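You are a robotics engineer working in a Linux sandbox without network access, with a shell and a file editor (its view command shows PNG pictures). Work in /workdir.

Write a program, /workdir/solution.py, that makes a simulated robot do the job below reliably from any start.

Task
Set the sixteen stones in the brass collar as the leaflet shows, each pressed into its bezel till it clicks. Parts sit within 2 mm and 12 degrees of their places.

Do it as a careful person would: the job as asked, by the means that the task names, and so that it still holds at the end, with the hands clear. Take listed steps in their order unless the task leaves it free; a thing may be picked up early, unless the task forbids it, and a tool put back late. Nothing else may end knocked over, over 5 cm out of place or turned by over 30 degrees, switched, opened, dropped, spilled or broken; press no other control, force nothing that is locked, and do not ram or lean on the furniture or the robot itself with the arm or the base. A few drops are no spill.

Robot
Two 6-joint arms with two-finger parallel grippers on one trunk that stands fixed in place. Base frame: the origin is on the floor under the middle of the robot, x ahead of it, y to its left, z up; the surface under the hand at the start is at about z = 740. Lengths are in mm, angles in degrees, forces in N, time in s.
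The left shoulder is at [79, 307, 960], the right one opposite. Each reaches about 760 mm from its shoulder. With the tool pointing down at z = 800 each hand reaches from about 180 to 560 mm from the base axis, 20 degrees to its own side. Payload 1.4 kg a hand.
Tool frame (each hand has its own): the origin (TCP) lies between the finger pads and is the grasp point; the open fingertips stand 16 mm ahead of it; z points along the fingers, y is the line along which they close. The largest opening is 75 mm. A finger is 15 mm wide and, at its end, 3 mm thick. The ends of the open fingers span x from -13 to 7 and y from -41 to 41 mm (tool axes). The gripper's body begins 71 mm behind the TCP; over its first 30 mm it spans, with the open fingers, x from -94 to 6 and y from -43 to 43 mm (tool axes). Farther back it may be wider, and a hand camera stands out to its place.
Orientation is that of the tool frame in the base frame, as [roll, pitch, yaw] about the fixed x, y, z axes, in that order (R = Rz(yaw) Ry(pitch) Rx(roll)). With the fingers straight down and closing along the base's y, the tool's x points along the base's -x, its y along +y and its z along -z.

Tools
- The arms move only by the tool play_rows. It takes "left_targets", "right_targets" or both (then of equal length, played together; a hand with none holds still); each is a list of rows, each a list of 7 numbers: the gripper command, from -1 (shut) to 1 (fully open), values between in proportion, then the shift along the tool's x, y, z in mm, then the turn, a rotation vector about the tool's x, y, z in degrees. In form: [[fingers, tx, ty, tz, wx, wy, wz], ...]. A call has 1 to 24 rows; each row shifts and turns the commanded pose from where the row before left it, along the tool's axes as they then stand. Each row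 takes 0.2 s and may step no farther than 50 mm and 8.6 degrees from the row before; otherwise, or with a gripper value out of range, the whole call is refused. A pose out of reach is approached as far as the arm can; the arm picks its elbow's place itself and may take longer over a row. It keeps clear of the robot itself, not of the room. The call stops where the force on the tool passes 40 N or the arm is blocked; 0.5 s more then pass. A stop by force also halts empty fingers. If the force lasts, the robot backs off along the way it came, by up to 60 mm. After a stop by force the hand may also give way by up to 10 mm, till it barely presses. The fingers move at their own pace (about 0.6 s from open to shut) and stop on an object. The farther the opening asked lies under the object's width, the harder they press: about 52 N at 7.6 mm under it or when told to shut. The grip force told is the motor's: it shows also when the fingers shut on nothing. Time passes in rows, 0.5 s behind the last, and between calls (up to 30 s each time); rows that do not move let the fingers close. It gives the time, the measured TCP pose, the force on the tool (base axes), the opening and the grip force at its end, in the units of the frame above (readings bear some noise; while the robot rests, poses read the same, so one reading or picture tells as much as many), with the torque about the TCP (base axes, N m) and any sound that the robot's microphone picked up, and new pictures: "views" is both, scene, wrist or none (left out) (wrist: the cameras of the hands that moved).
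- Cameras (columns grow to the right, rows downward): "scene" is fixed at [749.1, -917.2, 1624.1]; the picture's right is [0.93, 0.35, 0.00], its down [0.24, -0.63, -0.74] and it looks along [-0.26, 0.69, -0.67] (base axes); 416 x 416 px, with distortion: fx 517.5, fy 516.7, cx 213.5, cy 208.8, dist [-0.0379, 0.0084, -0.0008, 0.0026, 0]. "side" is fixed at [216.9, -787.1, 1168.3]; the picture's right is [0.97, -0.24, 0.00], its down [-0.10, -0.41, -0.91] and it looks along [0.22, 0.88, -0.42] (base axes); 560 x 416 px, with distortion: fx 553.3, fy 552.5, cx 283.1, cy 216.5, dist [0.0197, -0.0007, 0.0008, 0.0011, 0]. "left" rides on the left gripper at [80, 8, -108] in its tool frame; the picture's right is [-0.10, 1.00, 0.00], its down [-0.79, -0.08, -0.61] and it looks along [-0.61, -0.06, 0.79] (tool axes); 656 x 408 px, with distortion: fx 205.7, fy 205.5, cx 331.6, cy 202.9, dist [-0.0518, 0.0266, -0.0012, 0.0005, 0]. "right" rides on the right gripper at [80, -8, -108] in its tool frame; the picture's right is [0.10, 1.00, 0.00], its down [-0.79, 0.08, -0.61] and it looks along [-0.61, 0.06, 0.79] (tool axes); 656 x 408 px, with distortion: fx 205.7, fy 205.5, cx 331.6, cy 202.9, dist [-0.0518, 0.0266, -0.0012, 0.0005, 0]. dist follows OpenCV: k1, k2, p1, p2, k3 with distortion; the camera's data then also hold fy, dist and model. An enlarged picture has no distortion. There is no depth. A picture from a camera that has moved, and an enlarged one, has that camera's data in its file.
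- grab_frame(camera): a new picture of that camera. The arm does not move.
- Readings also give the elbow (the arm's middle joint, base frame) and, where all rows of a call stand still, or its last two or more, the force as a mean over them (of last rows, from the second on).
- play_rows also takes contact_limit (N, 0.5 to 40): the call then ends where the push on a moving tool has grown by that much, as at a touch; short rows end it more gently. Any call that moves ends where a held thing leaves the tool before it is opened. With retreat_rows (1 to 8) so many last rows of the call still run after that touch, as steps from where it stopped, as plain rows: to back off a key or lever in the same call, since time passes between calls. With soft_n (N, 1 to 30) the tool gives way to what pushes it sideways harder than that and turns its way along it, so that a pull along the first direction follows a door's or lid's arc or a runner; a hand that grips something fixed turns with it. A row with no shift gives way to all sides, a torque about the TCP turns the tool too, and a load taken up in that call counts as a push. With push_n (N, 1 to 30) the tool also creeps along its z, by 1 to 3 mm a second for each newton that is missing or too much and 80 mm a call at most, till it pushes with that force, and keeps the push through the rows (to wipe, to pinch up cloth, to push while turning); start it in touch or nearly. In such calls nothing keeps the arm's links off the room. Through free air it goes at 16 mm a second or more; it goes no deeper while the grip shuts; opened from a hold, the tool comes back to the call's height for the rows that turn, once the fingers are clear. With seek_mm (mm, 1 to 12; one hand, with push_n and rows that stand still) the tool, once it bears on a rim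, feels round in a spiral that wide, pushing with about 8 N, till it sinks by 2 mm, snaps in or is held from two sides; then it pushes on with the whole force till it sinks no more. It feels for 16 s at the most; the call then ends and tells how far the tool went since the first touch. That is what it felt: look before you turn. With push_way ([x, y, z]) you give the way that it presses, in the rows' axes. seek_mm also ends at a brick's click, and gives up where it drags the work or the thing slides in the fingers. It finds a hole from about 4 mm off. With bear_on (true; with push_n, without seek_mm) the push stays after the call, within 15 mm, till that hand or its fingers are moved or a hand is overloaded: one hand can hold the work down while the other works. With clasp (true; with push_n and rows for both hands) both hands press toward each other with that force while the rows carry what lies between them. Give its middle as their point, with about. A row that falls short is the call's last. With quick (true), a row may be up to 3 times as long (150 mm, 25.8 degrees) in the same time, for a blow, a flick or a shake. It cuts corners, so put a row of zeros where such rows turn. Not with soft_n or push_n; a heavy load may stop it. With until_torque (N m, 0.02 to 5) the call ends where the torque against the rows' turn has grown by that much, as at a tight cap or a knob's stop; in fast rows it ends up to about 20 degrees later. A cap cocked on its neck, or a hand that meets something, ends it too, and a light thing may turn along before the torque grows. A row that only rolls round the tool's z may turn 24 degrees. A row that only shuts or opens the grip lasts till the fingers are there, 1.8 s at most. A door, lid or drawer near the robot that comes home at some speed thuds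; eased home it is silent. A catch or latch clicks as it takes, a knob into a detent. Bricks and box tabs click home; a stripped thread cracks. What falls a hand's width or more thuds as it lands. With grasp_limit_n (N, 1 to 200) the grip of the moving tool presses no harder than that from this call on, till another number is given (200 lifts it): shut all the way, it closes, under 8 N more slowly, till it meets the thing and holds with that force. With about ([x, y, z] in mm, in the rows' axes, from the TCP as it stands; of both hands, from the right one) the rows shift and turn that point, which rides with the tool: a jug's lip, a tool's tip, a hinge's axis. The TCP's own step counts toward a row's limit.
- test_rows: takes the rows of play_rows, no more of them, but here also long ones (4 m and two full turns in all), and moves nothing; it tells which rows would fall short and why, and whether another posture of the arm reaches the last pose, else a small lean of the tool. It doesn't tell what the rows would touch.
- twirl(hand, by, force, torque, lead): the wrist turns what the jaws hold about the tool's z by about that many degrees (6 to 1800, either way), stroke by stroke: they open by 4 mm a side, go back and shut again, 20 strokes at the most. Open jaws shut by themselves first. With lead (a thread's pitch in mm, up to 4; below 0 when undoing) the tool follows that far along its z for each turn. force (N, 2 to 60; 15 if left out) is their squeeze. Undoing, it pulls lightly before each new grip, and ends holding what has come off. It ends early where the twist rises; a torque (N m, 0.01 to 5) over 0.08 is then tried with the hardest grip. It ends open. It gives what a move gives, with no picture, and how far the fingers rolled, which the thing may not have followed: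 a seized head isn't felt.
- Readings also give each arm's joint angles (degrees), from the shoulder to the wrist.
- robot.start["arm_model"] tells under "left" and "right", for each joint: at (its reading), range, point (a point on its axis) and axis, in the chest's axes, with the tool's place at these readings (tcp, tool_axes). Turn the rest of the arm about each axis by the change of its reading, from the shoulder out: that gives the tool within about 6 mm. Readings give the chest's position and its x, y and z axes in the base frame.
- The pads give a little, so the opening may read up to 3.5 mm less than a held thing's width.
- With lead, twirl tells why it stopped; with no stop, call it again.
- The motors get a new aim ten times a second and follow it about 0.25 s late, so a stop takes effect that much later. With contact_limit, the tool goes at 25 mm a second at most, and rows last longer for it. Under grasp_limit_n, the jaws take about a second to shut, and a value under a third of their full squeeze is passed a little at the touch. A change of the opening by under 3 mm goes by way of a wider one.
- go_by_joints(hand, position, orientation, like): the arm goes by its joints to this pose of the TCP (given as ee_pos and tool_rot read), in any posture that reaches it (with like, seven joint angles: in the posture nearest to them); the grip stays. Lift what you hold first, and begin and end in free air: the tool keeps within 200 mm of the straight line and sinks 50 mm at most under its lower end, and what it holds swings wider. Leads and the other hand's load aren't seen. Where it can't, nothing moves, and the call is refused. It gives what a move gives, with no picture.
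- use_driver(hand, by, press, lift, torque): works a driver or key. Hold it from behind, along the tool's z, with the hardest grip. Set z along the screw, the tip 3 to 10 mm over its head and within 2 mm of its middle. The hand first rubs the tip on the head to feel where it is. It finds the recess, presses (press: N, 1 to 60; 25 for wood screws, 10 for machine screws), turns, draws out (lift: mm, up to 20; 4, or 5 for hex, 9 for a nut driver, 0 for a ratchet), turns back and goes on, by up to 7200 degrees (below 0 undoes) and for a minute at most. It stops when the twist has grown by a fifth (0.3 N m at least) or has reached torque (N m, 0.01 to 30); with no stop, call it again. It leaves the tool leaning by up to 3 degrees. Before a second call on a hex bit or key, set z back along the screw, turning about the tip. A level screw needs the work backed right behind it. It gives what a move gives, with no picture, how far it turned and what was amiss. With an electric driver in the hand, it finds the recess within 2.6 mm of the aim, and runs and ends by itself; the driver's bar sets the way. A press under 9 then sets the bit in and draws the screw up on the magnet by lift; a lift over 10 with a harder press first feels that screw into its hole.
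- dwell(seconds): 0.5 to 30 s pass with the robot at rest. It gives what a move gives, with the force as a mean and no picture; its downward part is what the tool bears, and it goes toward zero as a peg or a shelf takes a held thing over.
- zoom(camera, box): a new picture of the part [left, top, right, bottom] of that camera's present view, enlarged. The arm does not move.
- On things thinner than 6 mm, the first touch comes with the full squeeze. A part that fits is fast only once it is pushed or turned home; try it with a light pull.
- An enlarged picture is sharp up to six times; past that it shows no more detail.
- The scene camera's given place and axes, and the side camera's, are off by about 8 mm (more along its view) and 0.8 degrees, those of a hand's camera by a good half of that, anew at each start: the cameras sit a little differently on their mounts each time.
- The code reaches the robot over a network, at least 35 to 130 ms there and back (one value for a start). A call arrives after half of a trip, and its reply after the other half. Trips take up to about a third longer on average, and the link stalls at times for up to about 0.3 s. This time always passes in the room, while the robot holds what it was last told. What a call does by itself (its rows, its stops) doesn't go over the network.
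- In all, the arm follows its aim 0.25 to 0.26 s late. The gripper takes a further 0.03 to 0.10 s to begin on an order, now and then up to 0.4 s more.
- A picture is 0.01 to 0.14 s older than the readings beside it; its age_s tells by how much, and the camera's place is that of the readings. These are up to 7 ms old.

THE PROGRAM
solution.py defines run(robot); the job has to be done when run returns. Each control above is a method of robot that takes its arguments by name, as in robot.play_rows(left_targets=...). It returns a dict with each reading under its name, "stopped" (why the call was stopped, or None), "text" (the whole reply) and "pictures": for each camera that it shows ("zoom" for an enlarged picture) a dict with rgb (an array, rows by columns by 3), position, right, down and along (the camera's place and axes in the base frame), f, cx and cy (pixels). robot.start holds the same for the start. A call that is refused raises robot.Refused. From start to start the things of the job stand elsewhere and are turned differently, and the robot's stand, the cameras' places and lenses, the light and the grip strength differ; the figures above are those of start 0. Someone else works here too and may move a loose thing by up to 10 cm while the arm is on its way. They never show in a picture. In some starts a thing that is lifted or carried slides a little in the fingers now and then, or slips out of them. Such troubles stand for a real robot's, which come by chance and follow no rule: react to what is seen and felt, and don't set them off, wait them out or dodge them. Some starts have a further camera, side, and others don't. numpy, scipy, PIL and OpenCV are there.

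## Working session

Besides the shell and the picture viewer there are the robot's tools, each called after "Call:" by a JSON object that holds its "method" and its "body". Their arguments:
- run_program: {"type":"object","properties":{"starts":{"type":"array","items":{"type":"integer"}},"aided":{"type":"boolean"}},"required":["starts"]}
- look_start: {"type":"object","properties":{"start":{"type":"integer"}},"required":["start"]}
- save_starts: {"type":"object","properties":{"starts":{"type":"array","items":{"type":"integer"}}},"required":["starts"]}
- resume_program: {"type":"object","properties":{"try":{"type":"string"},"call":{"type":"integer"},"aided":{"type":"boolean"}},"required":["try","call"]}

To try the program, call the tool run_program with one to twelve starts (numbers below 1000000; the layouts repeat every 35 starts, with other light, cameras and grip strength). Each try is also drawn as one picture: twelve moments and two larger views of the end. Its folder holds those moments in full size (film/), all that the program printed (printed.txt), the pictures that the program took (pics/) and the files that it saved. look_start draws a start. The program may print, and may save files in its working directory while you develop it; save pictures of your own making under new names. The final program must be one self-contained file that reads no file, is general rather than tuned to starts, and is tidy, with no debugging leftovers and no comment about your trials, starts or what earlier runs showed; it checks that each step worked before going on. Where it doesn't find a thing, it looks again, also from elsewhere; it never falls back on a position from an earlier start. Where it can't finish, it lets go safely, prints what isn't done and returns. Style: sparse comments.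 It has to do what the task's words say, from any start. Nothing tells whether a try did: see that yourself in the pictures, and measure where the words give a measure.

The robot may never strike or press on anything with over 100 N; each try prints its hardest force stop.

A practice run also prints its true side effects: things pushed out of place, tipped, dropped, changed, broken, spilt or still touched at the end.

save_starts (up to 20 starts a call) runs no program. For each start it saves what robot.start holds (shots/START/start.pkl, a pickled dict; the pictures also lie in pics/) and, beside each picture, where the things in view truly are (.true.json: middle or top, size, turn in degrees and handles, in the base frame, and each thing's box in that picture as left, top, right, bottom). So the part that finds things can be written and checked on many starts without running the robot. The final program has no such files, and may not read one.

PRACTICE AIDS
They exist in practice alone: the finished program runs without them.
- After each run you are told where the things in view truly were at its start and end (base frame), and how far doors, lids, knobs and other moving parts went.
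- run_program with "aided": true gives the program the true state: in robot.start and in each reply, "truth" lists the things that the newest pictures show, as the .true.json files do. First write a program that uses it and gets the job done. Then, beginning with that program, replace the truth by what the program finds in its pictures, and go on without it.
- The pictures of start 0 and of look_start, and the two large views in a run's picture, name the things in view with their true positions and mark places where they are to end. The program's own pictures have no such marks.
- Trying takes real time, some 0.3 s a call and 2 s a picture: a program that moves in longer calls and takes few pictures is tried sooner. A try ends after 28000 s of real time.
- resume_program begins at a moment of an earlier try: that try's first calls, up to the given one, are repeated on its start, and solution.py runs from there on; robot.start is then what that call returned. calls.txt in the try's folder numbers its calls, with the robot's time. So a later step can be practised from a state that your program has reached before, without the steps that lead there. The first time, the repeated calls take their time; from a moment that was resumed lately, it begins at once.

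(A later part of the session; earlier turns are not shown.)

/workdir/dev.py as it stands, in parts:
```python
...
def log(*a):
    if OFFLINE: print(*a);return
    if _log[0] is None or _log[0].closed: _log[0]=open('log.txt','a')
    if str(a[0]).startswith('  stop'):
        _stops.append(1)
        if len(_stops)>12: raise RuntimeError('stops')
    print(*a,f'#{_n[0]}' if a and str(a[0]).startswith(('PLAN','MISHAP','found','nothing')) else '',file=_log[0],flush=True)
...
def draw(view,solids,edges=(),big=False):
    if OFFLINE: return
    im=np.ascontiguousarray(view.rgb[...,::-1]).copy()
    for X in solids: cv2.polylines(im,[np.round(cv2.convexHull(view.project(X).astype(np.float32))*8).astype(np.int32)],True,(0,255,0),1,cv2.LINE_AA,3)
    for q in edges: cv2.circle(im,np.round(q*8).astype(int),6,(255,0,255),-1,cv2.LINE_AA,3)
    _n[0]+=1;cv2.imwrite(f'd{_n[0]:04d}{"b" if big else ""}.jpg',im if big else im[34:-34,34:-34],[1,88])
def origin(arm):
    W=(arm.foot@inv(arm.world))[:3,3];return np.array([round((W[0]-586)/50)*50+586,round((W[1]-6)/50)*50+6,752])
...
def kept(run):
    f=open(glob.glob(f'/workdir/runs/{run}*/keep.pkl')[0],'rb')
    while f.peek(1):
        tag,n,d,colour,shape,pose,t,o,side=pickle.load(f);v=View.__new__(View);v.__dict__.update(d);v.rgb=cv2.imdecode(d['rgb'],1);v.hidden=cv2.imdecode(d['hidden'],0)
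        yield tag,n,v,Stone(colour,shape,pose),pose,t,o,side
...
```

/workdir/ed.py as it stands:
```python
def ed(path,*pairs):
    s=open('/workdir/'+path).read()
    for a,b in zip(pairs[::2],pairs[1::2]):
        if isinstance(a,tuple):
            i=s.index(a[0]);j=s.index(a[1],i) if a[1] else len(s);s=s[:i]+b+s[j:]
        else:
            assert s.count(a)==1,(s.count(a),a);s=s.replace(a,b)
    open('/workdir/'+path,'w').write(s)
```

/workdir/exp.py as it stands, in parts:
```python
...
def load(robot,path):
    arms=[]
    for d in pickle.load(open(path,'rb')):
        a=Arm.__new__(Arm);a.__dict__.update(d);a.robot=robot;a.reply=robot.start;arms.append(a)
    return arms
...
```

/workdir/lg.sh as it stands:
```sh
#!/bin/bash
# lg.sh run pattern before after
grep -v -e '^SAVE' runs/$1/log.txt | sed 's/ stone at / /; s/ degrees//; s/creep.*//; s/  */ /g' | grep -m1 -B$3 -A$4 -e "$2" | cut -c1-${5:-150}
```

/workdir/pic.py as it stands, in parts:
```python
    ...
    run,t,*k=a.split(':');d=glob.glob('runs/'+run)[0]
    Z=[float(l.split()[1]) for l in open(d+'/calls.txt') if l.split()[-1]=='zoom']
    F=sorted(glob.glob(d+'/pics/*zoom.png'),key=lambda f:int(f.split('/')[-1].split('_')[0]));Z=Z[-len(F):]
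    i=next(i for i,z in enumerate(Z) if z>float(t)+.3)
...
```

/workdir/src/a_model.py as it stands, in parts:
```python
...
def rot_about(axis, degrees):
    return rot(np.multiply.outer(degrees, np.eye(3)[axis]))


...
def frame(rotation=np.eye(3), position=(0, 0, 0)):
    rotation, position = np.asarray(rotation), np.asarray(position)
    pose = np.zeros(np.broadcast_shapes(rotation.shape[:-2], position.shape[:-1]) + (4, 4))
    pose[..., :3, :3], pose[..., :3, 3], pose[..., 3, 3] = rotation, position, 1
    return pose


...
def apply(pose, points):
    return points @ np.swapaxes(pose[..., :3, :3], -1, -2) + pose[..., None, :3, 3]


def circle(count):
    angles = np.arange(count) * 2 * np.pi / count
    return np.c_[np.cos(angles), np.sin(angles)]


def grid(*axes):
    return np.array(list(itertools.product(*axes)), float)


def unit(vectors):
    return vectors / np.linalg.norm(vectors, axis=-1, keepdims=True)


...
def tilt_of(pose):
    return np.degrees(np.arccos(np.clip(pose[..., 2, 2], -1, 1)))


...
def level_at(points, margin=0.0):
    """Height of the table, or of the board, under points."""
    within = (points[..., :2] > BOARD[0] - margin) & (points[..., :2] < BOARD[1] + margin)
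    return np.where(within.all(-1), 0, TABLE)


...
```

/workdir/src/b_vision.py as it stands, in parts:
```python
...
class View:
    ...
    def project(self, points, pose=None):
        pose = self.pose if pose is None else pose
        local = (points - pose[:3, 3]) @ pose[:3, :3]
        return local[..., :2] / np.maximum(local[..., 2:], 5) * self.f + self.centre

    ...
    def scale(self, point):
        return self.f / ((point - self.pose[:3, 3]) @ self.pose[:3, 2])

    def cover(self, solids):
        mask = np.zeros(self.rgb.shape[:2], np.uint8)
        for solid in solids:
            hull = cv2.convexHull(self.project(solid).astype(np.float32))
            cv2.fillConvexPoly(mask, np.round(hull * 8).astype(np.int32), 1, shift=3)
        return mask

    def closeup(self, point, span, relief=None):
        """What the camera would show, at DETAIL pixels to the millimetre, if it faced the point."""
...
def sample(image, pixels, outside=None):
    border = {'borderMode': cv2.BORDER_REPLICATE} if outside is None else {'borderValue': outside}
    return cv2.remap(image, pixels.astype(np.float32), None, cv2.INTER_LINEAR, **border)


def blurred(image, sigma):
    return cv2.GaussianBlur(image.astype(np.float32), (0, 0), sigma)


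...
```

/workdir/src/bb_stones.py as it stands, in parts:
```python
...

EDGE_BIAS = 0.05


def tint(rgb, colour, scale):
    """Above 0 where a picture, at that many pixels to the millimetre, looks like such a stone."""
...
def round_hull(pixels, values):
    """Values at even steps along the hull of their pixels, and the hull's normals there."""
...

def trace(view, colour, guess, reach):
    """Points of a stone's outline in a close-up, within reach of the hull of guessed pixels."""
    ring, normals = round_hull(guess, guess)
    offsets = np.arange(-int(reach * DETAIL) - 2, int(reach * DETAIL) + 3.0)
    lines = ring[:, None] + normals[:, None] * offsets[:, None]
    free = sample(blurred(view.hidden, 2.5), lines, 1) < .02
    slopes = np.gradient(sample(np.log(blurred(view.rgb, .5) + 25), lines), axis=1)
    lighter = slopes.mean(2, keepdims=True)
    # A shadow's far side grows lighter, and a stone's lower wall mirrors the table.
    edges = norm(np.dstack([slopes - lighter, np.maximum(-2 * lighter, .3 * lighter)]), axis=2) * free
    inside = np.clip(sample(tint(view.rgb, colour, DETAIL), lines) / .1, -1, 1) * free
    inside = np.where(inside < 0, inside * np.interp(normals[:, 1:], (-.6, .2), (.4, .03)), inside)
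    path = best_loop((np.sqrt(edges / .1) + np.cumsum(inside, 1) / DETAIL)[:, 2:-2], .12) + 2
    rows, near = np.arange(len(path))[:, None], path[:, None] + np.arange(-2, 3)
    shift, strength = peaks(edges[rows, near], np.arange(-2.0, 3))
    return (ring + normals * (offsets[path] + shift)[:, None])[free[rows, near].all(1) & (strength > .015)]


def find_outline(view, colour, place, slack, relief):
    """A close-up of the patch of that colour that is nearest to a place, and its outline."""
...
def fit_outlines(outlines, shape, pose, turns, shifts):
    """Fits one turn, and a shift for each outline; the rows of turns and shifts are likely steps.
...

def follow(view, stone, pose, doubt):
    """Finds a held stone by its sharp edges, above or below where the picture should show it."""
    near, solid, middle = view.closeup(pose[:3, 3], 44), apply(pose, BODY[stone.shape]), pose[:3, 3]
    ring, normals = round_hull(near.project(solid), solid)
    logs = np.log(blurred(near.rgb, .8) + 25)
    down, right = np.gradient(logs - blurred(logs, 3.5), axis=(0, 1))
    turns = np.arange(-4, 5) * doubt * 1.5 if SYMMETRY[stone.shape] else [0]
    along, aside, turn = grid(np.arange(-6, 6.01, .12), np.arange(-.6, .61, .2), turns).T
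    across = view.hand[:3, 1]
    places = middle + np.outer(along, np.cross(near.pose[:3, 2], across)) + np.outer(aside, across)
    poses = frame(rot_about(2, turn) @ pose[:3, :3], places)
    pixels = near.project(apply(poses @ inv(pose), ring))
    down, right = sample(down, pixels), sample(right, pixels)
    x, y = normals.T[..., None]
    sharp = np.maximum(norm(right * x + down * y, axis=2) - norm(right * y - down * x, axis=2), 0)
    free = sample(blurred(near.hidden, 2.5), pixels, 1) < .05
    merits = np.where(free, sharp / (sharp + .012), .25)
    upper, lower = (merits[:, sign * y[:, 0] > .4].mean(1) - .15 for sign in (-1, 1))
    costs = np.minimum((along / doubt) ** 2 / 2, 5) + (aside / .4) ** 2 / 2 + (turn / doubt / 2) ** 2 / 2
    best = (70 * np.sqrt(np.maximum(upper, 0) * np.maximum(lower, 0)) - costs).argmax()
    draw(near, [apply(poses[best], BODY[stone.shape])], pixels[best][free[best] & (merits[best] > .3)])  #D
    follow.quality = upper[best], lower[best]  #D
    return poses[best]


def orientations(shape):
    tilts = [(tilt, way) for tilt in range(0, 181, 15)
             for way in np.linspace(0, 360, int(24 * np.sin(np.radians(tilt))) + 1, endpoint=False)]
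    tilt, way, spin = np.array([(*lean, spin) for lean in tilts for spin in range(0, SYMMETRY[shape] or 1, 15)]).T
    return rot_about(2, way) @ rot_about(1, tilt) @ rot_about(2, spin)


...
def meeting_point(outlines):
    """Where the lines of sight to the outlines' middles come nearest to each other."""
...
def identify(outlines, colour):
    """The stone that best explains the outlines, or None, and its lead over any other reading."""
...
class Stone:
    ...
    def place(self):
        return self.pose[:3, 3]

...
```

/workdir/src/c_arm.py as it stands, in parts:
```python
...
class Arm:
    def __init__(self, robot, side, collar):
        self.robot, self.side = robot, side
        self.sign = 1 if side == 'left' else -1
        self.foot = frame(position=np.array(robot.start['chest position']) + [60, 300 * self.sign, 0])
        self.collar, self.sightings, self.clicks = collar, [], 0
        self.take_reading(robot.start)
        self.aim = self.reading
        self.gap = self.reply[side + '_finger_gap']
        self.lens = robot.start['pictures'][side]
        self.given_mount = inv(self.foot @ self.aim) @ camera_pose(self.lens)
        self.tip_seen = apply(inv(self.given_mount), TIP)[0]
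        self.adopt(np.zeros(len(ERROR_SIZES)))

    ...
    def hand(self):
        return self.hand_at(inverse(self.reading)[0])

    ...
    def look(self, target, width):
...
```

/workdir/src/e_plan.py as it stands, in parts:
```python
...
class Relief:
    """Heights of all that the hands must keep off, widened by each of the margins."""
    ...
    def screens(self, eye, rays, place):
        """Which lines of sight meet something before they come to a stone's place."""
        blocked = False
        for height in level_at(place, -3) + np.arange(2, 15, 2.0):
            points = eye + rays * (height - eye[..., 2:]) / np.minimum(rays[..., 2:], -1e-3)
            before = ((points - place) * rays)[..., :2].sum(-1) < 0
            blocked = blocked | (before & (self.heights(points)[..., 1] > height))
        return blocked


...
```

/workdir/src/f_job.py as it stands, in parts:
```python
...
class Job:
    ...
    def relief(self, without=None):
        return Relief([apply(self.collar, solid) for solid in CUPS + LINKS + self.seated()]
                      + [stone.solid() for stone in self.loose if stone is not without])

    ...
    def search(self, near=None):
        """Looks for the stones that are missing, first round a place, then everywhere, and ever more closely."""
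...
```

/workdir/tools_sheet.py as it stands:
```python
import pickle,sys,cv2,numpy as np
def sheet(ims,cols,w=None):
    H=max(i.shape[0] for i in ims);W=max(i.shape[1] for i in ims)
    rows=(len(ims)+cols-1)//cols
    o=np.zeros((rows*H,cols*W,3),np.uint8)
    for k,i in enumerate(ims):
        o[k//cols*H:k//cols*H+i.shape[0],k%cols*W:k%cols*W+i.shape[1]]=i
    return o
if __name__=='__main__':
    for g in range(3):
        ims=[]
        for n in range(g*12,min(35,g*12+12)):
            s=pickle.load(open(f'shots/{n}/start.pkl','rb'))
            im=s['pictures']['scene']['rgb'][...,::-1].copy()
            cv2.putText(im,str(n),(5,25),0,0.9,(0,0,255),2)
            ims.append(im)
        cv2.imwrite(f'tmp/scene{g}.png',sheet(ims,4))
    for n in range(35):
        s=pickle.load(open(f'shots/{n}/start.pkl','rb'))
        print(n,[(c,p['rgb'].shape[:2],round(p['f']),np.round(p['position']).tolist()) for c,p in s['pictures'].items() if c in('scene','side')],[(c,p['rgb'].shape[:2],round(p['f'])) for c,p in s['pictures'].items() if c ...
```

View /workdir/tmp/a.png

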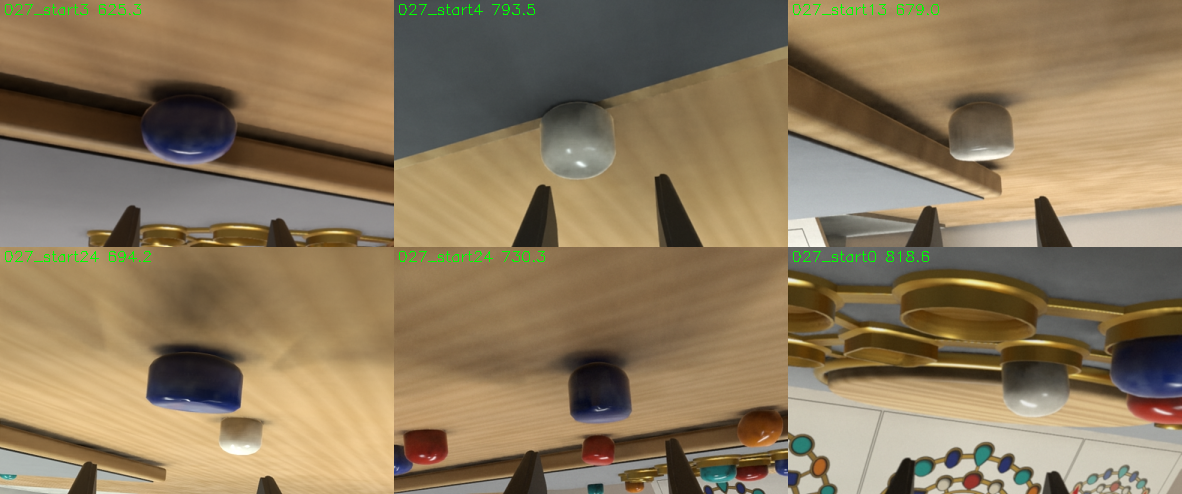

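```bash
cd /workdir && cat > tmp/rv.py <<'E'
import sys; sys.path.insert(0,'/workdir')
import os,json; os.environ['OFF']='1'
from dev import *
import dev
from tools_sheet import sheet
class R: pass
def job_of(run,i=None):
    d=glob.glob('/workdir/runs/'+run)[0];fs=sorted(glob.glob(d+'/job_[0-9]*.pkl'),key=lambda f:int(f.split('_')[-1][:-4]));f=fs[-1] if i is None else d+f'/job_{i}.pkl'
    loose,filled,collar,D,busy,_=pickle.load(open(f,'rb'));arms=[]
    for x in D:
        a=Arm.__new__(Arm);a.__dict__.update(x);a.reply={};arms.append(a)
    job=Job(arms);job.loose,job.filled,job.collar=loose,[BEZELS[i] for i in filled],collar;return job
def view_at(run,t,arm,gap,k=0):
    d=glob.glob('/workdir/runs/'+run)[0]
    Z=[float(l.split()[1]) for l in open(d+'/calls.txt') if l.split()[-1]=='zoom']
    F=sorted(glob.glob(d+'/pics/*zoom.png'),key=lambda f:int(f.split('/')[-1].split('_')[0]));Z=Z[-len(F):]
    f=F[next(i for i,z in enumerate(Z) if z>t+.3)+k];pic=json.load(open(f[:-3]+'json'));pic['rgb']=cv2.imread(f)[...,::-1].copy()
    arm.enlarge=lambda *a:pic;arm.reply={arm.side+'_finger_gap':gap};return arm.look(np.zeros(3),100)
def show(view,solids=(),edges=(),text=''):
    im=np.ascontiguousarray(view.rgb[...,::-1]).copy();im[view.hidden>0]=im[view.hidden>0]//2+np.uint8([90,0,0])
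    for X,c in zip(solids,[(0,255,0),(0,0,255)]): cv2.polylines(im,[np.round(cv2.convexHull(view.project(X).astype(np.float32))*8).astype(np.int32)],True,c,1,cv2.LINE_AA,3)
    for q in edges: cv2.circle(im,np.round(q*8).astype(int),6,(255,0,255),-1,cv2.LINE_AA,3)
    cv2.putText(im,text,(3,14),0,.45,(0,255,0),1);return im
E
cat > tmp/t15.py <<'E'
from rv import *
ims=[]
for run,t,s,col,p in [('027_start3',608.3,1,'blue',[-180,-119,-5]),('027_start13',671.9,0,'white',[0,313,-6]),('027_start24',676.6,1,'blue',[-297,60,-6]),('027_start24',712.7,0,'blue',[-297,59,-6])]:
    job=job_of(run);arm=job.arms[s];v=view_at(run,t,arm,30);p=np.array(p,float)
    job.loose=[x for x in job.loose if norm(x.place-p)>12 and not(x.colour==col and norm(x.place-p)<130)]
    near=v.closeup(p,44,job.relief());print(v.pose[:3,3],unit(p-v.pose[:3,3]),find_outline(v,col,p,14,None) is None)
    ims.append(show(near));m=(tint(near.rgb,col,DETAIL)>0).astype(np.uint8)*255;ims.append(np.dstack([m]*3))
cv2.imwrite('/workdir/tmp/a.png',sheet(ims,4))
E
cd tmp && python t15.py; cd ..; grep 'white' runs/027_start4/log.txt | head -4 | cut -c1-140;  ./lg.sh 027_start11 '#78' 14 0 | head -9
```

```text
[-308.7 -164.3   42.8] [ 0.9  0.3 -0.3] True
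[-137.2  349.8   27. ] [ 0.9 -0.3 -0.2] True
[-362.5  -71.6   30. ] [ 0.4  0.9 -0.2] True
[-407.1  144.1   23.2] [ 0.8 -0.6 -0.2] True
search 0 {'red', 'teal', 'blue', 'orange', 'white'} t 69.3 
found small white [ 24. 310.  -3.] t163 2 1.03 | d [-3.5  0.7  3.5] yaw 0.0  #2
found small white [-68. 305.  -2.] t0 3 1.14 | d [ 3.1 18.4 -8.2] yaw -0.0  #20
PLAN small white stone at 26 degrees left direct [-68. 305.  -6.] (71, 30)->(-15, 30) held [-3.   0.  -5.2] gap 23 cost 5.1 tilt 0->0 t 785.
 press [-1.2 0.3 0.8] [-2.2 0.7 7.6] 
PLAN small white -26 left relay [-18. 316. -4.] (-253, 2)->(-105, -36) held [-7.1 0. -7.4] gap 31 cost 12.9 tilt 128->90 t 632.9 #73
 hover [ 3.2 -1.6 2.3] -0.8 0.074 
 touch [ 1. 1.3 -0. ] [0.7 0.2 2.8] 
 shut 13.4 15.0 moved [ 0.3 -1.1 -0.9] 0.0 under 0.2 ray -0.81 [4. 6.1] 
found small white [-239. 55. -2.] t89 2 1.75 | d [-3.5 2.2 2.1] yaw -0.0 #77
PLAN small white -26 left relay [-239. 55. -4.] (76, -28)->(-45, 53) held [-11. -0. -8.] gap 31 cost 3.3 tilt 90->9 t 677.1 #77
 hover [ 3.7 -0.4 -24.8] -2.3 0.18 
 steer left [-0.2 0.6 -2.2] 
```

View /workdir/tmp/a.png

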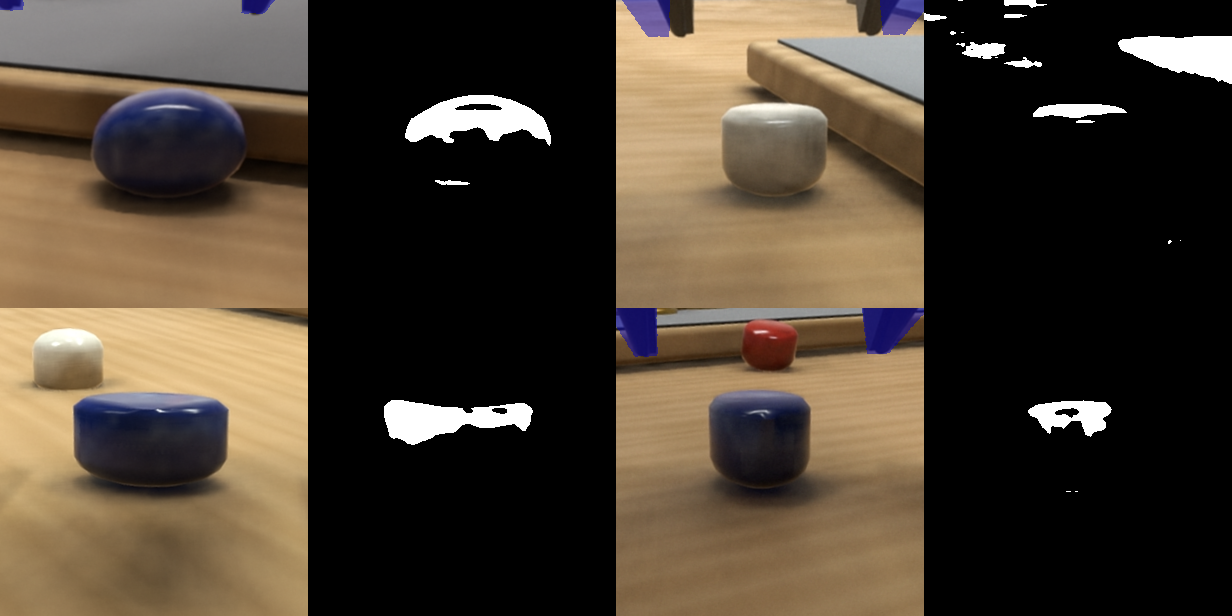

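```bash
cd /workdir && python - <<'E'
import cv2
from tools_sheet import sheet
ims=[cv2.imread(f'runs/027_start4/d{i:04d}.jpg') for i in (18,19,20,109,110,111,112,113,114,115)]+[cv2.imread(f'runs/027_start0/d{i:04d}.jpg') for i in range(88,98)]
cv2.imwrite('tmp/a.png',sheet(ims,5))
E
```

```text
(no output)
```

View /workdir/tmp/a.png

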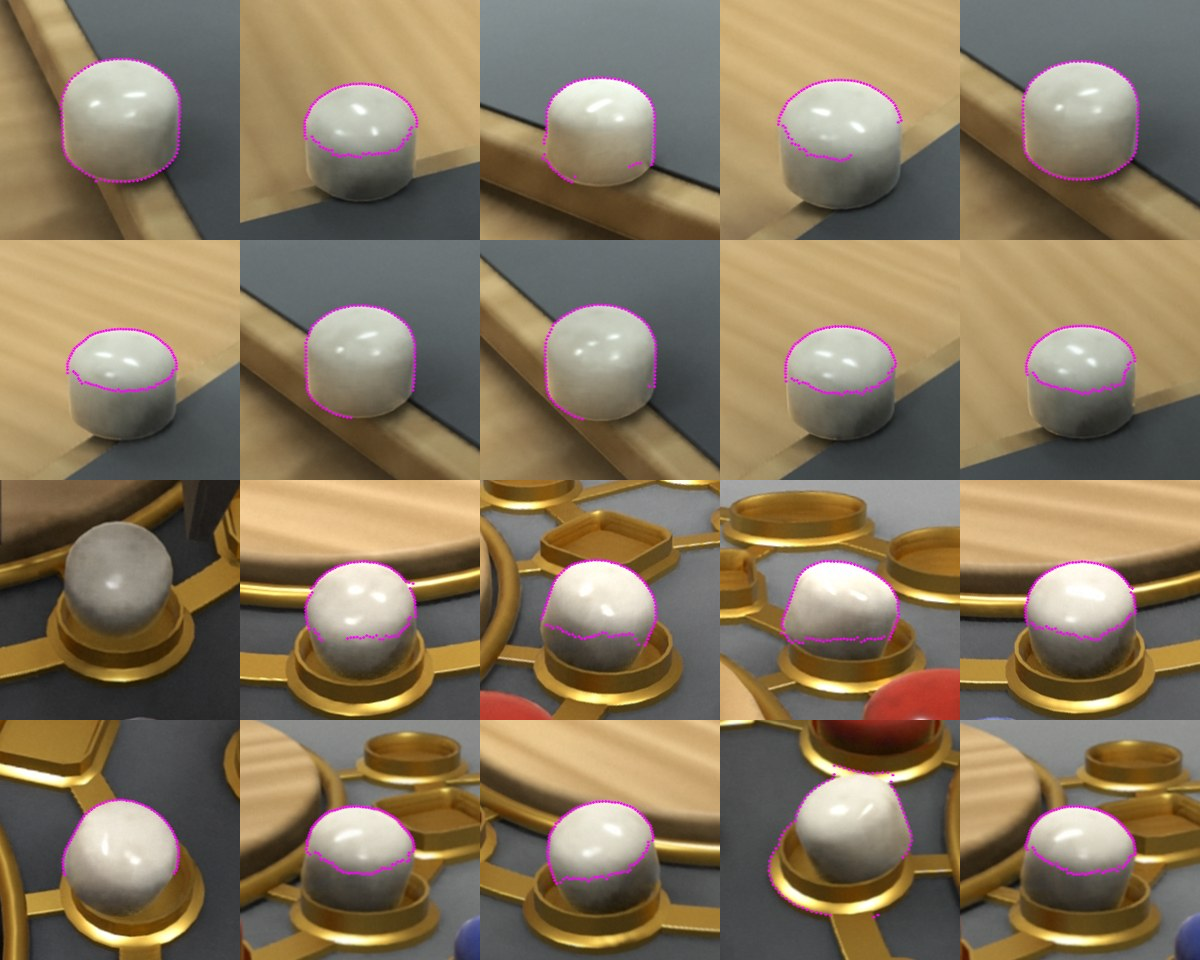

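```bash
cd /workdir && cat tmp/ds.py | head -30; du -sh runs/027_start0 runs; df -h /workdir | tail -1; ls shots | tr '\n' ' '; head -3 runs/027_start4/calls.txt; cat runs/027_start4/printed.txt | head -5 | cut -c1-200; ls runs/027_start4/pics | head -12 | tr '\n' ' '
```

```text
import sys; sys.path.insert(0,'/workdir')
from dev import *
from tools_sheet import sheet
C=pickle.load(open('/workdir/data/collars.pkl','rb'))
def sets(ns=(1,4,9,13,24,26,29,8)):
    for n in ns:
        D=pickle.load(open(f'/workdir/data/set{n}.pkl','rb'));D['n']=n
        for t in [t for t,_ in D['close']]+list(D['truth'].values()):
            if 'stone' not in t['name']: continue
            t['p']=np.array(t['centre'])-[*C[n][:2],752];w=t['name'].split();t['shape']=w[0];t['colour']=w[-2]
        D['stones']=[t for t in D['truth'].values() if 'stone' in t['name']]
        yield D
215M	runs/027_start0
2.2G	runs
/dev/vda        252G  4.7G   77G   6% /
0 1 10 11 12 13 14 15 16 17 18 19 2 20 21 22 23 24 25 26 27 28 29 3 30 31 32 33 34 4 5 6 7 8 9 1 3.2 s play_rows
2 7.1 s play_rows
3 7.2 s zoom
000_left.json 000_left.png 000_right.json 000_right.png 000_scene.json 000_scene.png 000_side.json 000_side.png 004_zoom.json 004_zoom.png 005_zoom.json 005_zoom.png 
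```

```bash
cd /workdir && cat > tmp/mkds.py <<'E'
from rv import *
import re
out=[]
for d in sorted(glob.glob('/workdir/runs/027_*')):
    run=d.split('/')[-1];n=int(run.split('start')[1]);job=job_of(run,0);L=open(d+'/log.txt').read()
    t0=float(re.search(r'SAVE c ([\d.]+)',L)[1]);t1=float(re.search(r'SAVE 0 ([\d.]+)',L)[1])
    T={}
    for f in glob.glob(f'/workdir/shots/{n}/pics/*.true.json'):
        for t in json.load(open(f))['things']:
            if 'stone' in t['name']: T[tuple(t['centre'])]=t
    T=list(T.values());o=origin(job.arms[0])-[0,1,0];P=np.array([t['centre'] for t in T])-o
    Z=[float(l.split()[1]) for l in open(d+'/calls.txt') if l.split()[-1]=='zoom']
    F=sorted(glob.glob(d+'/pics/*zoom.png'),key=lambda f:int(f.split('/')[-1].split('_')[0]));G={}
    for z,f in zip(Z,F):
        if not t0<z<t1+1: continue
        pic=json.load(open(f[:-3]+'json'))
        if pic['f']<600: continue
        pic['rgb']=cv2.imread(f)[...,::-1].copy();best=(1e9,)
        for arm in job.arms:
            arm.enlarge=lambda *a:pic;arm.reply={arm.side+'_finger_gap':0};v=arm.look(np.zeros(3),100)
            e=norm(v.project(P)-[328,204],axis=1)/np.array([v.scale(p) for p in P]);e[np.array([v.scale(p) for p in P])<0]=1e9
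            if e.min()<best[0]: best=(e.min(),e.argmin(),v)
        if best[0]<14:
            v=best[2];v.rgb=cv2.imencode('.png',v.rgb)[1];v.hidden=cv2.imencode('.png',v.hidden)[1];G.setdefault(best[1],[]).append(v)
    for i,vs in G.items():
        if len(vs)>1: out.append((n,T[i],P[i],vs))
    print(n,len(T),len(G),sum(map(len,G.values())))
pickle.dump(out,open('/workdir/data/insp.pkl','wb'))
E
cd tmp && python mkds.py | tr '\n' ';'
cat > t16.py <<'E'
from rv import *
from multiprocessing import Pool
D=pickle.load(open('/workdir/data/insp.pkl','rb'))
if len(sys.argv)>1: D=[d for d in D if sys.argv[1] in d[1]['name']]
relief=Relief(CUPS+LINKS)
def one(d):
    cv2.setNumThreads(1)
    n,t,p,vs=d;w=t['name'].split();shape,col=w[0],w[-2];O=[];ims=[];place=p+[2,-2,0];stone=None;lead=0
    for v in vs[:5]:
        v.rgb=cv2.imdecode(v.rgb,1);v.hidden=cv2.imdecode(v.hidden,0)
        s=find_outline(v,col,place,15 if len(O)>1 else 22,relief)
        if s is None: continue
        O.append(s);place=meeting_point(O)
        if len(O)>1:
            stone,lead=identify(O,col)
            if lead>.35: break
    if stone is None: return n,t,'none',len(O),0,[],[show(*[o[0],[],o[1]],f'{n} none') for o in O]
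    ok=stone.shape==shape and abs(tilt_of(stone.pose)-t['tilt'])<12 and norm(stone.place-p)<9
    m=fit_outlines(O,stone.shape,stone.pose,np.eye(3)*15,np.eye(3)*4)[1]
    return n,t,'ok' if ok else f'bad {stone.shape} {tilt_of(stone.pose):.0f} {norm(stone.place-p):.0f}',len(O),lead,m,[show(o[0],[],o[1],f'{n} {x:.2f}') for o,x in zip(O,m) if x>.13 or not ok]
with Pool(2) as P: Rs=P.map(one,D)
for r in Rs:
    if r[2]!='ok' or r[4]<.35: print(r[0],r[1]['name'],r[1]['tilt'],*r[2:4],round(r[4],2))
for c in SHAPES:
    m=np.concatenate([r[5] for r in Rs if c in r[1]['name']]+[[]]);l=[r[4] for r in Rs if c in r[1]['name']]
    if len(m): print(c,len(l),'views',len(m),'misfit',np.percentile(m,[50,80,95])*100,'>.13:',(m>.13).sum(),'lead',np.percentile(l,[10,50])*10)
ims=[i[40:-40,40:-40] if 0 else cv2.resize(i,None,fx=.66,fy=.66) for r in Rs for i in r[6]]
if ims: cv2.imwrite('/workdir/tmp/a.png',sheet(ims[:36],6))
E
export OMP_NUM_THREADS=1 OPENBLAS_NUM_THREADS=1; time python t16.py
```

```text
0 15 15 32;11 16 16 36;13 16 16 36;2 16 16 34;24 16 16 34;26 16 16 38;29 16 16 35;3 16 16 33;4 16 16 38;5 16 16 35;7 16 16 34;8 16 16 33;0 large round red stone 0 bad large 0 9 2 0.46
2 small round teal stone 0 ok 2 0.23
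4 small round white stone 0 bad small 0 19 3 0.58
4 square blue stone 90 none 5 0
5 large round teal stone 0 bad large 0 13 5 0.43
teal 59 views 133 misfit [ 9.  10.7 14.5] >.13: 11 lead [4.5 7.2]
red 35 views 73 misfit [ 7.4  8.8 14.6] >.13: 5 lead [5.3 8.6]
blue 47 views 94 misfit [ 8.2  9.4 12.1] >.13: 2 lead [5.2 7.2]
white 21 views 44 misfit [ 4.   5.8 18.6] >.13: 4 lead [12.9 17.4]
orange 22 views 45 misfit [6.5 8.1 9.7] >.13: 0 lead [ 8.1 11.5]
real	2m29.857s
user	4m23.993s
sys	0m13.967s
```

```bash
cd /workdir && python - <<'E'
from ed import ed
ed('src/bb_stones.py',
("    slopes = np.gradient(sample(np.log(blurred(view.rgb, .5)","    inside = np.clip(sample(tint"),
'''    fine, coarse = (edge_strength(sample(np.log(blurred(view.rgb, sigma) + 25), lines)) for sigma in (.5, 3.5))
    edges = np.maximum(fine - SOFT * coarse, 0) * free
''',
"def trace(view",'''def edge_strength(lines):
    """For colours along outward lines; a shadow's far side grows lighter, and so counts less."""
    slopes = np.gradient(lines, axis=1)
    lighter = slopes.mean(2, keepdims=True)
    return norm(np.dstack([slopes - lighter, np.maximum(-2 * lighter, .3 * lighter)]), axis=2)


def trace(view''',
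"EDGE_BIAS = 0.05\n","EDGE_BIAS = 0.05\nSOFT = .9\n","strength > .015","strength > .008")
E
cd tmp; export OMP_NUM_THREADS=1 OPENBLAS_NUM_THREADS=1; time python t16.py
```

```text
0 large round red stone 0 bad large 0 9 2 0.46
13 small round teal stone 126 bad small 53 6 3 0.35
4 small round white stone 0 bad small 0 20 3 1.14
5 large round teal stone 0 bad large 0 14 4 0.7
teal 59 views 129 misfit [ 8.4 10.1 13.1] >.13: 7 lead [4.8 7.7]
red 35 views 72 misfit [ 7.2  8.6 13.2] >.13: 5 lead [5.6 9.2]
blue 47 views 97 misfit [ 7.7  9.1 11.6] >.13: 2 lead [6.4 8.1]
white 21 views 43 misfit [ 4.1  5.5 20.1] >.13: 3 lead [13.6 16.5]
orange 22 views 45 misfit [6.  7.7 9. ] >.13: 0 lead [ 8.4 12. ]
real	2m7.308s
user	3m47.223s
sys	0m12.890s
```

View /workdir/tmp/a.png

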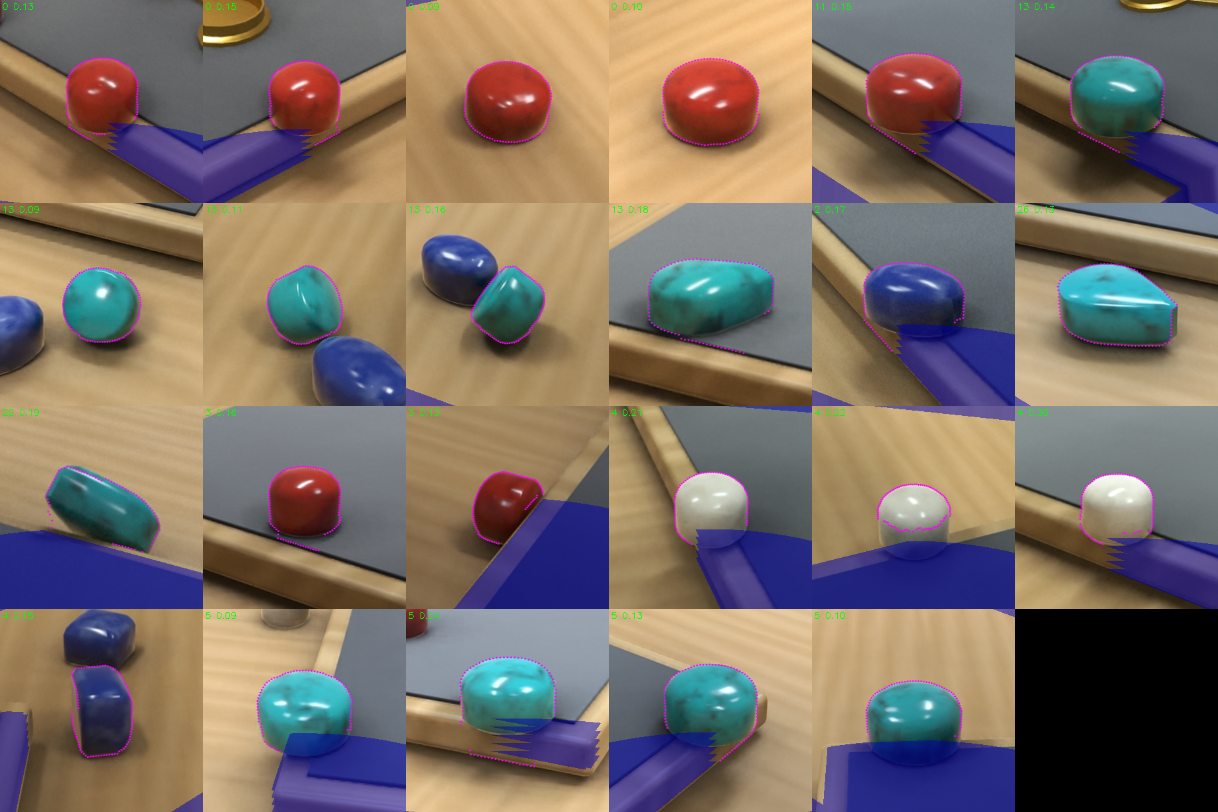

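```bash
cd /workdir && python - <<'E'
from ed import ed
ed('src/bb_stones.py',
("def follow(view","def orientations"),
'''def plainness(near, shape, pose, poses, sigma):
    """How sharply each point of a stone's outline shows at poses close to one pose, and the outline's normals."""
    solid, logs = apply(pose, BODY[shape]), np.log(blurred(near.rgb, sigma) + 25)
    ring, normals = round_hull(near.project(solid), solid)
    pixels = near.project(apply(poses @ inv(pose), ring))
    down, right = (sample(slope, pixels) for slope in np.gradient(logs - blurred(logs, 2 + 2 * sigma), axis=(0, 1)))
    x, y = normals.T[..., None]
    sharp = np.maximum(norm(right * x + down * y, axis=2) - norm(right * y - down * x, axis=2), 0)
    free = sample(blurred(near.hidden, 2.5), pixels, 1) < .05
    return np.where(free, sharp / (sharp + .012), .25), normals


def follow(view, stone, pose, doubt):
    """Finds a held stone by its edges, above or below where the picture should show it."""
    near, across = view.closeup(pose[:3, 3], 44), view.hand[:3, 1]
    turns = np.arange(-4, 5) * doubt * 1.5 if SYMMETRY[stone.shape] else [0]
    along, aside, turn = grid(np.arange(-6, 6.01, .12), np.arange(-.6, .61, .2), turns).T
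    places = pose[:3, 3] + np.outer(along, np.cross(near.pose[:3, 2], across)) + np.outer(aside, across)
    poses = frame(rot_about(2, turn) @ pose[:3, :3], places)
    merits, normals = plainness(near, stone.shape, pose, poses, .8)
    upper, lower = (np.maximum(merits[:, sign * normals[:, 1] > .4].mean(1) - .15, 0) for sign in (-1, 1))
    costs = np.minimum((along / doubt) ** 2 / 2, 5) + (aside / .4) ** 2 / 2 + (turn / doubt / 2) ** 2 / 2
    best = (70 * np.sqrt(upper * lower) - costs).argmax()
    draw(near, [apply(poses[best], BODY[stone.shape])])  #D
    follow.quality = upper[best], lower[best]  #D
    return poses[best]


def locate(view, stone, pose, relief, reach=11):
    """Finds a free stone by its edges, near a pose and turned alike; None if it isn't so."""
    near = view.closeup(pose[:3, 3], 34 + 2 * reach, relief)
    steps = grid(*[np.arange(-reach, reach + .1, .3)] * 2)
    poses = frame(position=steps @ near.pose[:3, :2].T) @ pose
    merits, normals = plainness(near, stone.shape, pose, poses, 1.3)
    sides = np.array([merits[:, normals @ way > .5].mean(1) for way in circle(6)])
    scores = np.sqrt(sides).mean(0) ** 2
    best = (scores - .004 * norm(steps, axis=1)).argmax()
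    solid = apply(poses[best], BODY[stone.shape])
    coloured = (tint(near.rgb, stone.colour, DETAIL)[near.cover([solid]) > 0] > -.1).mean()
    edges = trace(near, stone.colour, near.project(solid), .8)
    locate.quality = [scores[best], coloured, 1]  #D
    draw(near, [solid], edges)  #D
    if scores[best] < .3 or coloured < .04 or len(edges) < 30:
        return None
    fitted, (misfit,) = fit_outlines([(near, edges)], stone.shape, poses[best], np.array([[0, 0, 5.0]]), np.eye(3) * 2.5)
    locate.quality[2] = misfit  #D
    return fitted if misfit < .19 and norm((fitted - poses[best])[:3, 3]) < 9 else None


''')
ed('src/e_plan.py',"        for height in level_at(place, -3) + np.arange(2, 15, 2.0):","        for height in (level_at(place, 2) if place[2] < 0 else 0) + np.arange(2, 15, 2.0):")
E
cat > tmp/t17.py <<'E'
from rv import *
from multiprocessing import Pool
K=[(r,)+k[1:] for r in ['027_start%d/'%n for n in (0,2,3,4,5,7,8,11,13,24,26,29)] for k in kept(r[:-1]+'[!0-9]' if 0 else r) if k[0]=='hover']
for run,t,s,col,p in [('027_start3',608.3,1,'blue',[-180,-119,-5]),('027_start13',671.9,0,'white',[0,313,-6]),('027_start24',676.6,1,'blue',[-297,60,-6]),('027_start24',712.7,0,'blue',[-297,59,-6])]:
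    job=job_of(run);v=view_at(run,t,job.arms[s],30);st=min([x for x in job.loose if x.colour==col],key=lambda x:norm(x.place-p))
    if run[-2:]!='24': K.append((run,-1,v,st,st.pose,None,0,0))
def dr(view,solids,edges=(),big=False): dr.im=show(view,solids,edges)
dev.draw=dr
def one(i):
    cv2.setNumThreads(1)
    r,k,v,stone,pose,*_=K[i];rng=np.random.default_rng(i)
    p=locate(v,stone,frame(position=rng.normal(size=3)*2.5)@pose,None);q=list(locate.quality);im=dr.im
    off=v.pose[:3,0]*rng.choice([-24,24])
    n=locate(v,stone,frame(position=off)@pose,None,8);qn=list(locate.quality)
    return r,k,stone.colour,None if p is None else (p-pose)[:3,3],q,n is not None,qn,im
with Pool(2) as P: Rs=P.map(one,range(len(K)))
print(len(Rs),'score',np.percentile([r[4][0] for r in Rs],[0,2,10,50])*100,'col',np.percentile([r[4][1] for r in Rs],[0,2,10,50])*100,'misfit',np.percentile([r[4][2] for r in Rs],[50,90,98])*100,'d',np.percentile([norm(r[3]) for r in Rs if r[3] is not None],[50,90,98]))
print('neg',np.percentile([r[6][0] for r in Rs],[50,90,98,100])*100,sum(r[5] for r in Rs))
ims=[]
for r in Rs:
    if r[3] is None or norm(r[3])>2.5 or r[1]<0:
        print(r[:3],r[3],np.array(r[4])*100);im=cv2.resize(r[7],None,fx=.6,fy=.6);cv2.putText(im,f'{r[0][9:]} {r[1]}',(3,14),0,.45,(0,255,0),1);ims.append(im)
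if ims: cv2.imwrite('/workdir/tmp/a.png',sheet(ims[:25],5))
E
sed -i "s#glob.glob(f'/workdir/runs/{run}\*/keep.pkl')#glob.glob(f'/workdir/runs/{run}keep.pkl' if run[-1]=='/' else f'/workdir/runs/{run}*/keep.pkl')#" dev.py
cd tmp; export OMP_NUM_THREADS=1 OPENBLAS_NUM_THREADS=1; time python t17.py
```

```text
158 score [47.7 64.9 71.9 77.9] col [15.2 59.8 69.5 86.4] misfit [ 7.6 10.9 15.2] d [0.1 0.8 2.1]
neg [18.  27.5 40.1 50.7] 1
('027_start2/', 69, 'blue') [-2.9 -0.4  4. ] [77.  78.6 14.1]
('027_start5/', 175, 'orange') [0.6 1.  8.9] [71.7 67.6  7.3]
('027_start7/', 182, 'orange') None [63.2 72.4 11.8]
('027_start29/', 180, 'orange') None [51.6 59.9 16.9]
('027_start3', -1, 'blue') [2.  1.3 0.5] [72.9 54.1 18. ]
('027_start13', -1, 'white') [-0.6 -0.8  0.4] [80.6 15.2  7.2]
real	0m26.141s
user	0m40.066s
sys	0m6.297s
```

View /workdir/tmp/a.png

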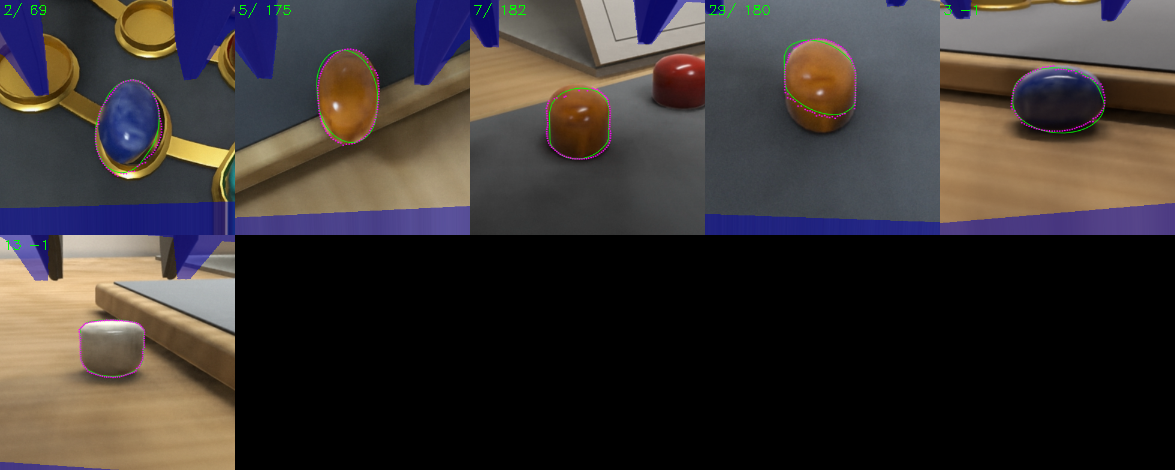

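```bash
cd /workdir && sed -i 's/scores\[best\] < .3 or/scores[best] < .45 or/' src/bb_stones.py && cat > bias.py <<'E'
import sys,glob,re
import numpy as np
np.set_printoptions(suppress=True,precision=1,linewidth=200)
V=lambda s:np.array(s.split(),float);R=[];C=[]
for d in sorted(glob.glob('runs/'+sys.argv[1]+'*')):
    for blk in open(d+'/log.txt').read().split('PLAN')[1:]:
        C+=[V(x) for x in re.findall(r'over.*creep \[(.*?)\]',blk)]
        m=re.search(r'(left|right) direct.*->\((-?\d+), (-?\d+)\)',blk);dr=re.search(r'drop.*d \[(.*?)\] yaw (\S+)',blk);li=re.search(r'lies .*t0 \[(.*?)\] \| d \[(.*?)\]',blk)
        if not(m and dr and li): continue
        u=float(re.search(r'under (\S+)',blk)[1]);e=V(re.findall(r'err \[(.*?)\]',blk)[-1]);h=np.radians(int(m[2]));b=V(dr[1])-V(li[2]);c,s=np.cos(h),np.sin(h)
        tl=max(V(li[1].replace(',',' ')),default=99);sl=V(re.findall(r'over \[(.*?)\]',blk)[-1])
        R.append([int(d.split('start')[1]),m[1]=='left',int(m[3]),c*b[0]+s*b[1],-s*b[0]+c*b[1],b[2],u,tl,*e,sl[0],'heard: snap' in blk])
R=np.array(R);ok=R[:,7]<3
print('n',len(R),'tilted',R[~ok][:,[0,2,3,4,5,6,7,8,9,10,12]],sep='\n')
for t in np.unique(R[:,2]):
    r=R[ok&(R[:,2]==t)]
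    if len(r): print('tilt',t,len(r),'bias',r[:,3:7].mean(0),'sd',r[:,3:7].std(0),'slide',r[:,11].mean().round(2))
for n in np.unique(R[:,0]):
    for s in (1,0):
        r=R[ok&(R[:,0]==n)&(R[:,1]==s)]
        if len(r)>2: print(n,s,len(r),r[:,3:7].mean(0),end=' | ')
C=np.array(C);print('\ncreep sd',C.std(0),np.percentile(np.linalg.norm(C,axis=1),[50,90,99]))
E
python bias.py 027
```

```text
n
123
tilted
[[ 0.  22.   0.2  0.4  3.8  0.6 24.  -0.3 -0.4 -1.3  0. ]
 [ 2.  22.   3.9  2.   1.5 -2.8 38.   0.1 -0.  -1.9  0. ]]
tilt 2.0 15 bias [-0.5 -0.1  2.   0.5] sd [0.5 0.4 0.8 1. ] slide 0.04
tilt 12.0 34 bias [-0.6  0.   2.2  0.2] sd [0.7 0.5 0.5 1. ] slide 0.01
tilt 22.0 44 bias [-0.6 -0.   2.1  0.3] sd [0.8 0.4 0.6 0.9] slide -0.13
tilt 30.0 28 bias [-0.8 -0.1  2.   0.8] sd [0.8 0.5 0.7 0.6] slide -0.09
0.0 0 3 [-0.7  0.   2.3  0.7] | 2.0 1 9 [-0.7  0.1  2.  -0.3] | 2.0 0 7 [-0.2  0.   2.2  0.5] | 4.0 1 4 [-0.3  0.2  2.   1.5] | 5.0 1 8 [-1.4  0.1  2.3  0.2] | 5.0 0 8 [-0.5 -0.   1.9  1. ] | 7.0 1 9 [-0.6 -0.1  2.2  0.1] | 7.0 0 7 [-0.1 -0.2  2.1  0.3] | 8.0 1 12 [-0.6 -0.1  2.2  0.2] | 8.0 0 4 [-0.1  0.1  1.8  1. ] | 11.0 1 4 [-0.9  0.4  1.9 -0.6] | 13.0 1 3 [-0.8  0.4  1.8  0.5] | 24.0 0 3 [ 0.6 -0.4  1.4  1.5] | 26.0 1 8 [-0.4 -0.4  1.9  0.6] | 26.0 0 8 [-0.7 -0.1  2.2  0.5] | 29.0 1 11 [-1.   0.1  2.3  0.2] | 29.0 0 5 [-1.  -0.3  2.2  0.4] | 
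creep sd [0.6 0.5 0.3] [0.7 1.3 2.2]
```

```bash
cd /workdir && python - <<'E'
import glob,re,numpy as np
np.set_printoptions(suppress=True,precision=1,linewidth=200)
V=lambda s:np.array(s.split(),float)
for n in (7,8,26,29):
  for side in ('left','right'):
    C=[];S=[];lag=[]
    for blk in open(f'runs/027_start{n}/log.txt').read().split('PLAN')[1:]:
        m=re.search(side+r' direct.*->\((-?\d+), (-?\d+)\)',blk)
        if not m: continue
        h=np.radians(int(m[1]));Rm=np.array([[np.cos(h),np.sin(h),0],[-np.sin(h),np.cos(h),0],[0,0,1]])
        c=[Rm@V(x) for x in re.findall(r'over.*creep \[(.*?)\]',blk)];C+=c;lag+=list(np.diff(c,axis=0)) if len(c)>1 else []
    print(n,side,len(C),np.mean(C,0),np.std(C,0),'step sd',np.std(lag,0))
E
grep -A14 -m1 'PLAN small red' runs/027_start26/log.txt | grep -e over -e err -e steer| sed 's/over.*creep/creep/; s/fix.*//' | tr '\n' ' '; python - <<'E'
import pickle
s=pickle.load(open('/workdir/shots/7/start.pkl','rb'));print(s['left_tool_rot'],s['left_ee_pos'],s['left_joint angles'],{k:v for k,v in s['pictures']['left'].items() if k in('position','along','right')})
E
```

```text
7 left 33 [ 0.3  0.6 -0.2] [0.3 0.5 0.2] step sd [0.3 0.4 0.2]
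7 right 29 [0.2 0.5 0.5] [0.4 0.4 0.3] step sd [0.7 0.5 0.4]
8 left 30 [ 0.  -0.3  0.2] [0.4 0.4 0.3] step sd [0.3 0.3 0.4]
8 right 26 [ 1.1 -0.1 -0.4] [0.3 0.6 0.3] step sd [0.3 1.1 0.3]
26 left 23 [ 0.1 -0.1  0.1] [0.3 0.4 0.3] step sd [0.4 0.6 0.3]
26 right 40 [ 0.7 -0.2 -0.2] [0.2 0.4 0.2] step sd [0.3 0.4 0.2]
29 left 32 [0.4 0.1 0.1] [0.4 0.2 0.2] step sd [0.2 0.2 0.2]
29 right 11 [0.4 0.2 0.1] [0.3 0.2 0.2] step sd [0.1 0.4 0.1]
  hover [-0.7 -0.7  1.5] 0.9 0.051    creep [-0.2 -0.7  0.6]      err [-0.4  1.8 -5.4] -0.0     steer left [0.7 0.5 1.1]    creep [-0.5 -0.5  0.4]      err [ 0.6  1.6 -0.1] 0.0    creep [-0.  -0.5  0.6]      err [ 0.2  0.4 -0.9] 0.0  [179.2, -0.1, -179.9] [255.8, 470.4, 962.4] [-35.0, 4.6, 0.0, 103.8, 71.2, 90.8, -34.9] {'position': array([ 176.5,  475.7, 1070.2]), 'right': array([0.0948, 0.9954, 0.0131]), 'along': array([ 0.6065, -0.0473, -0.7938])}
```

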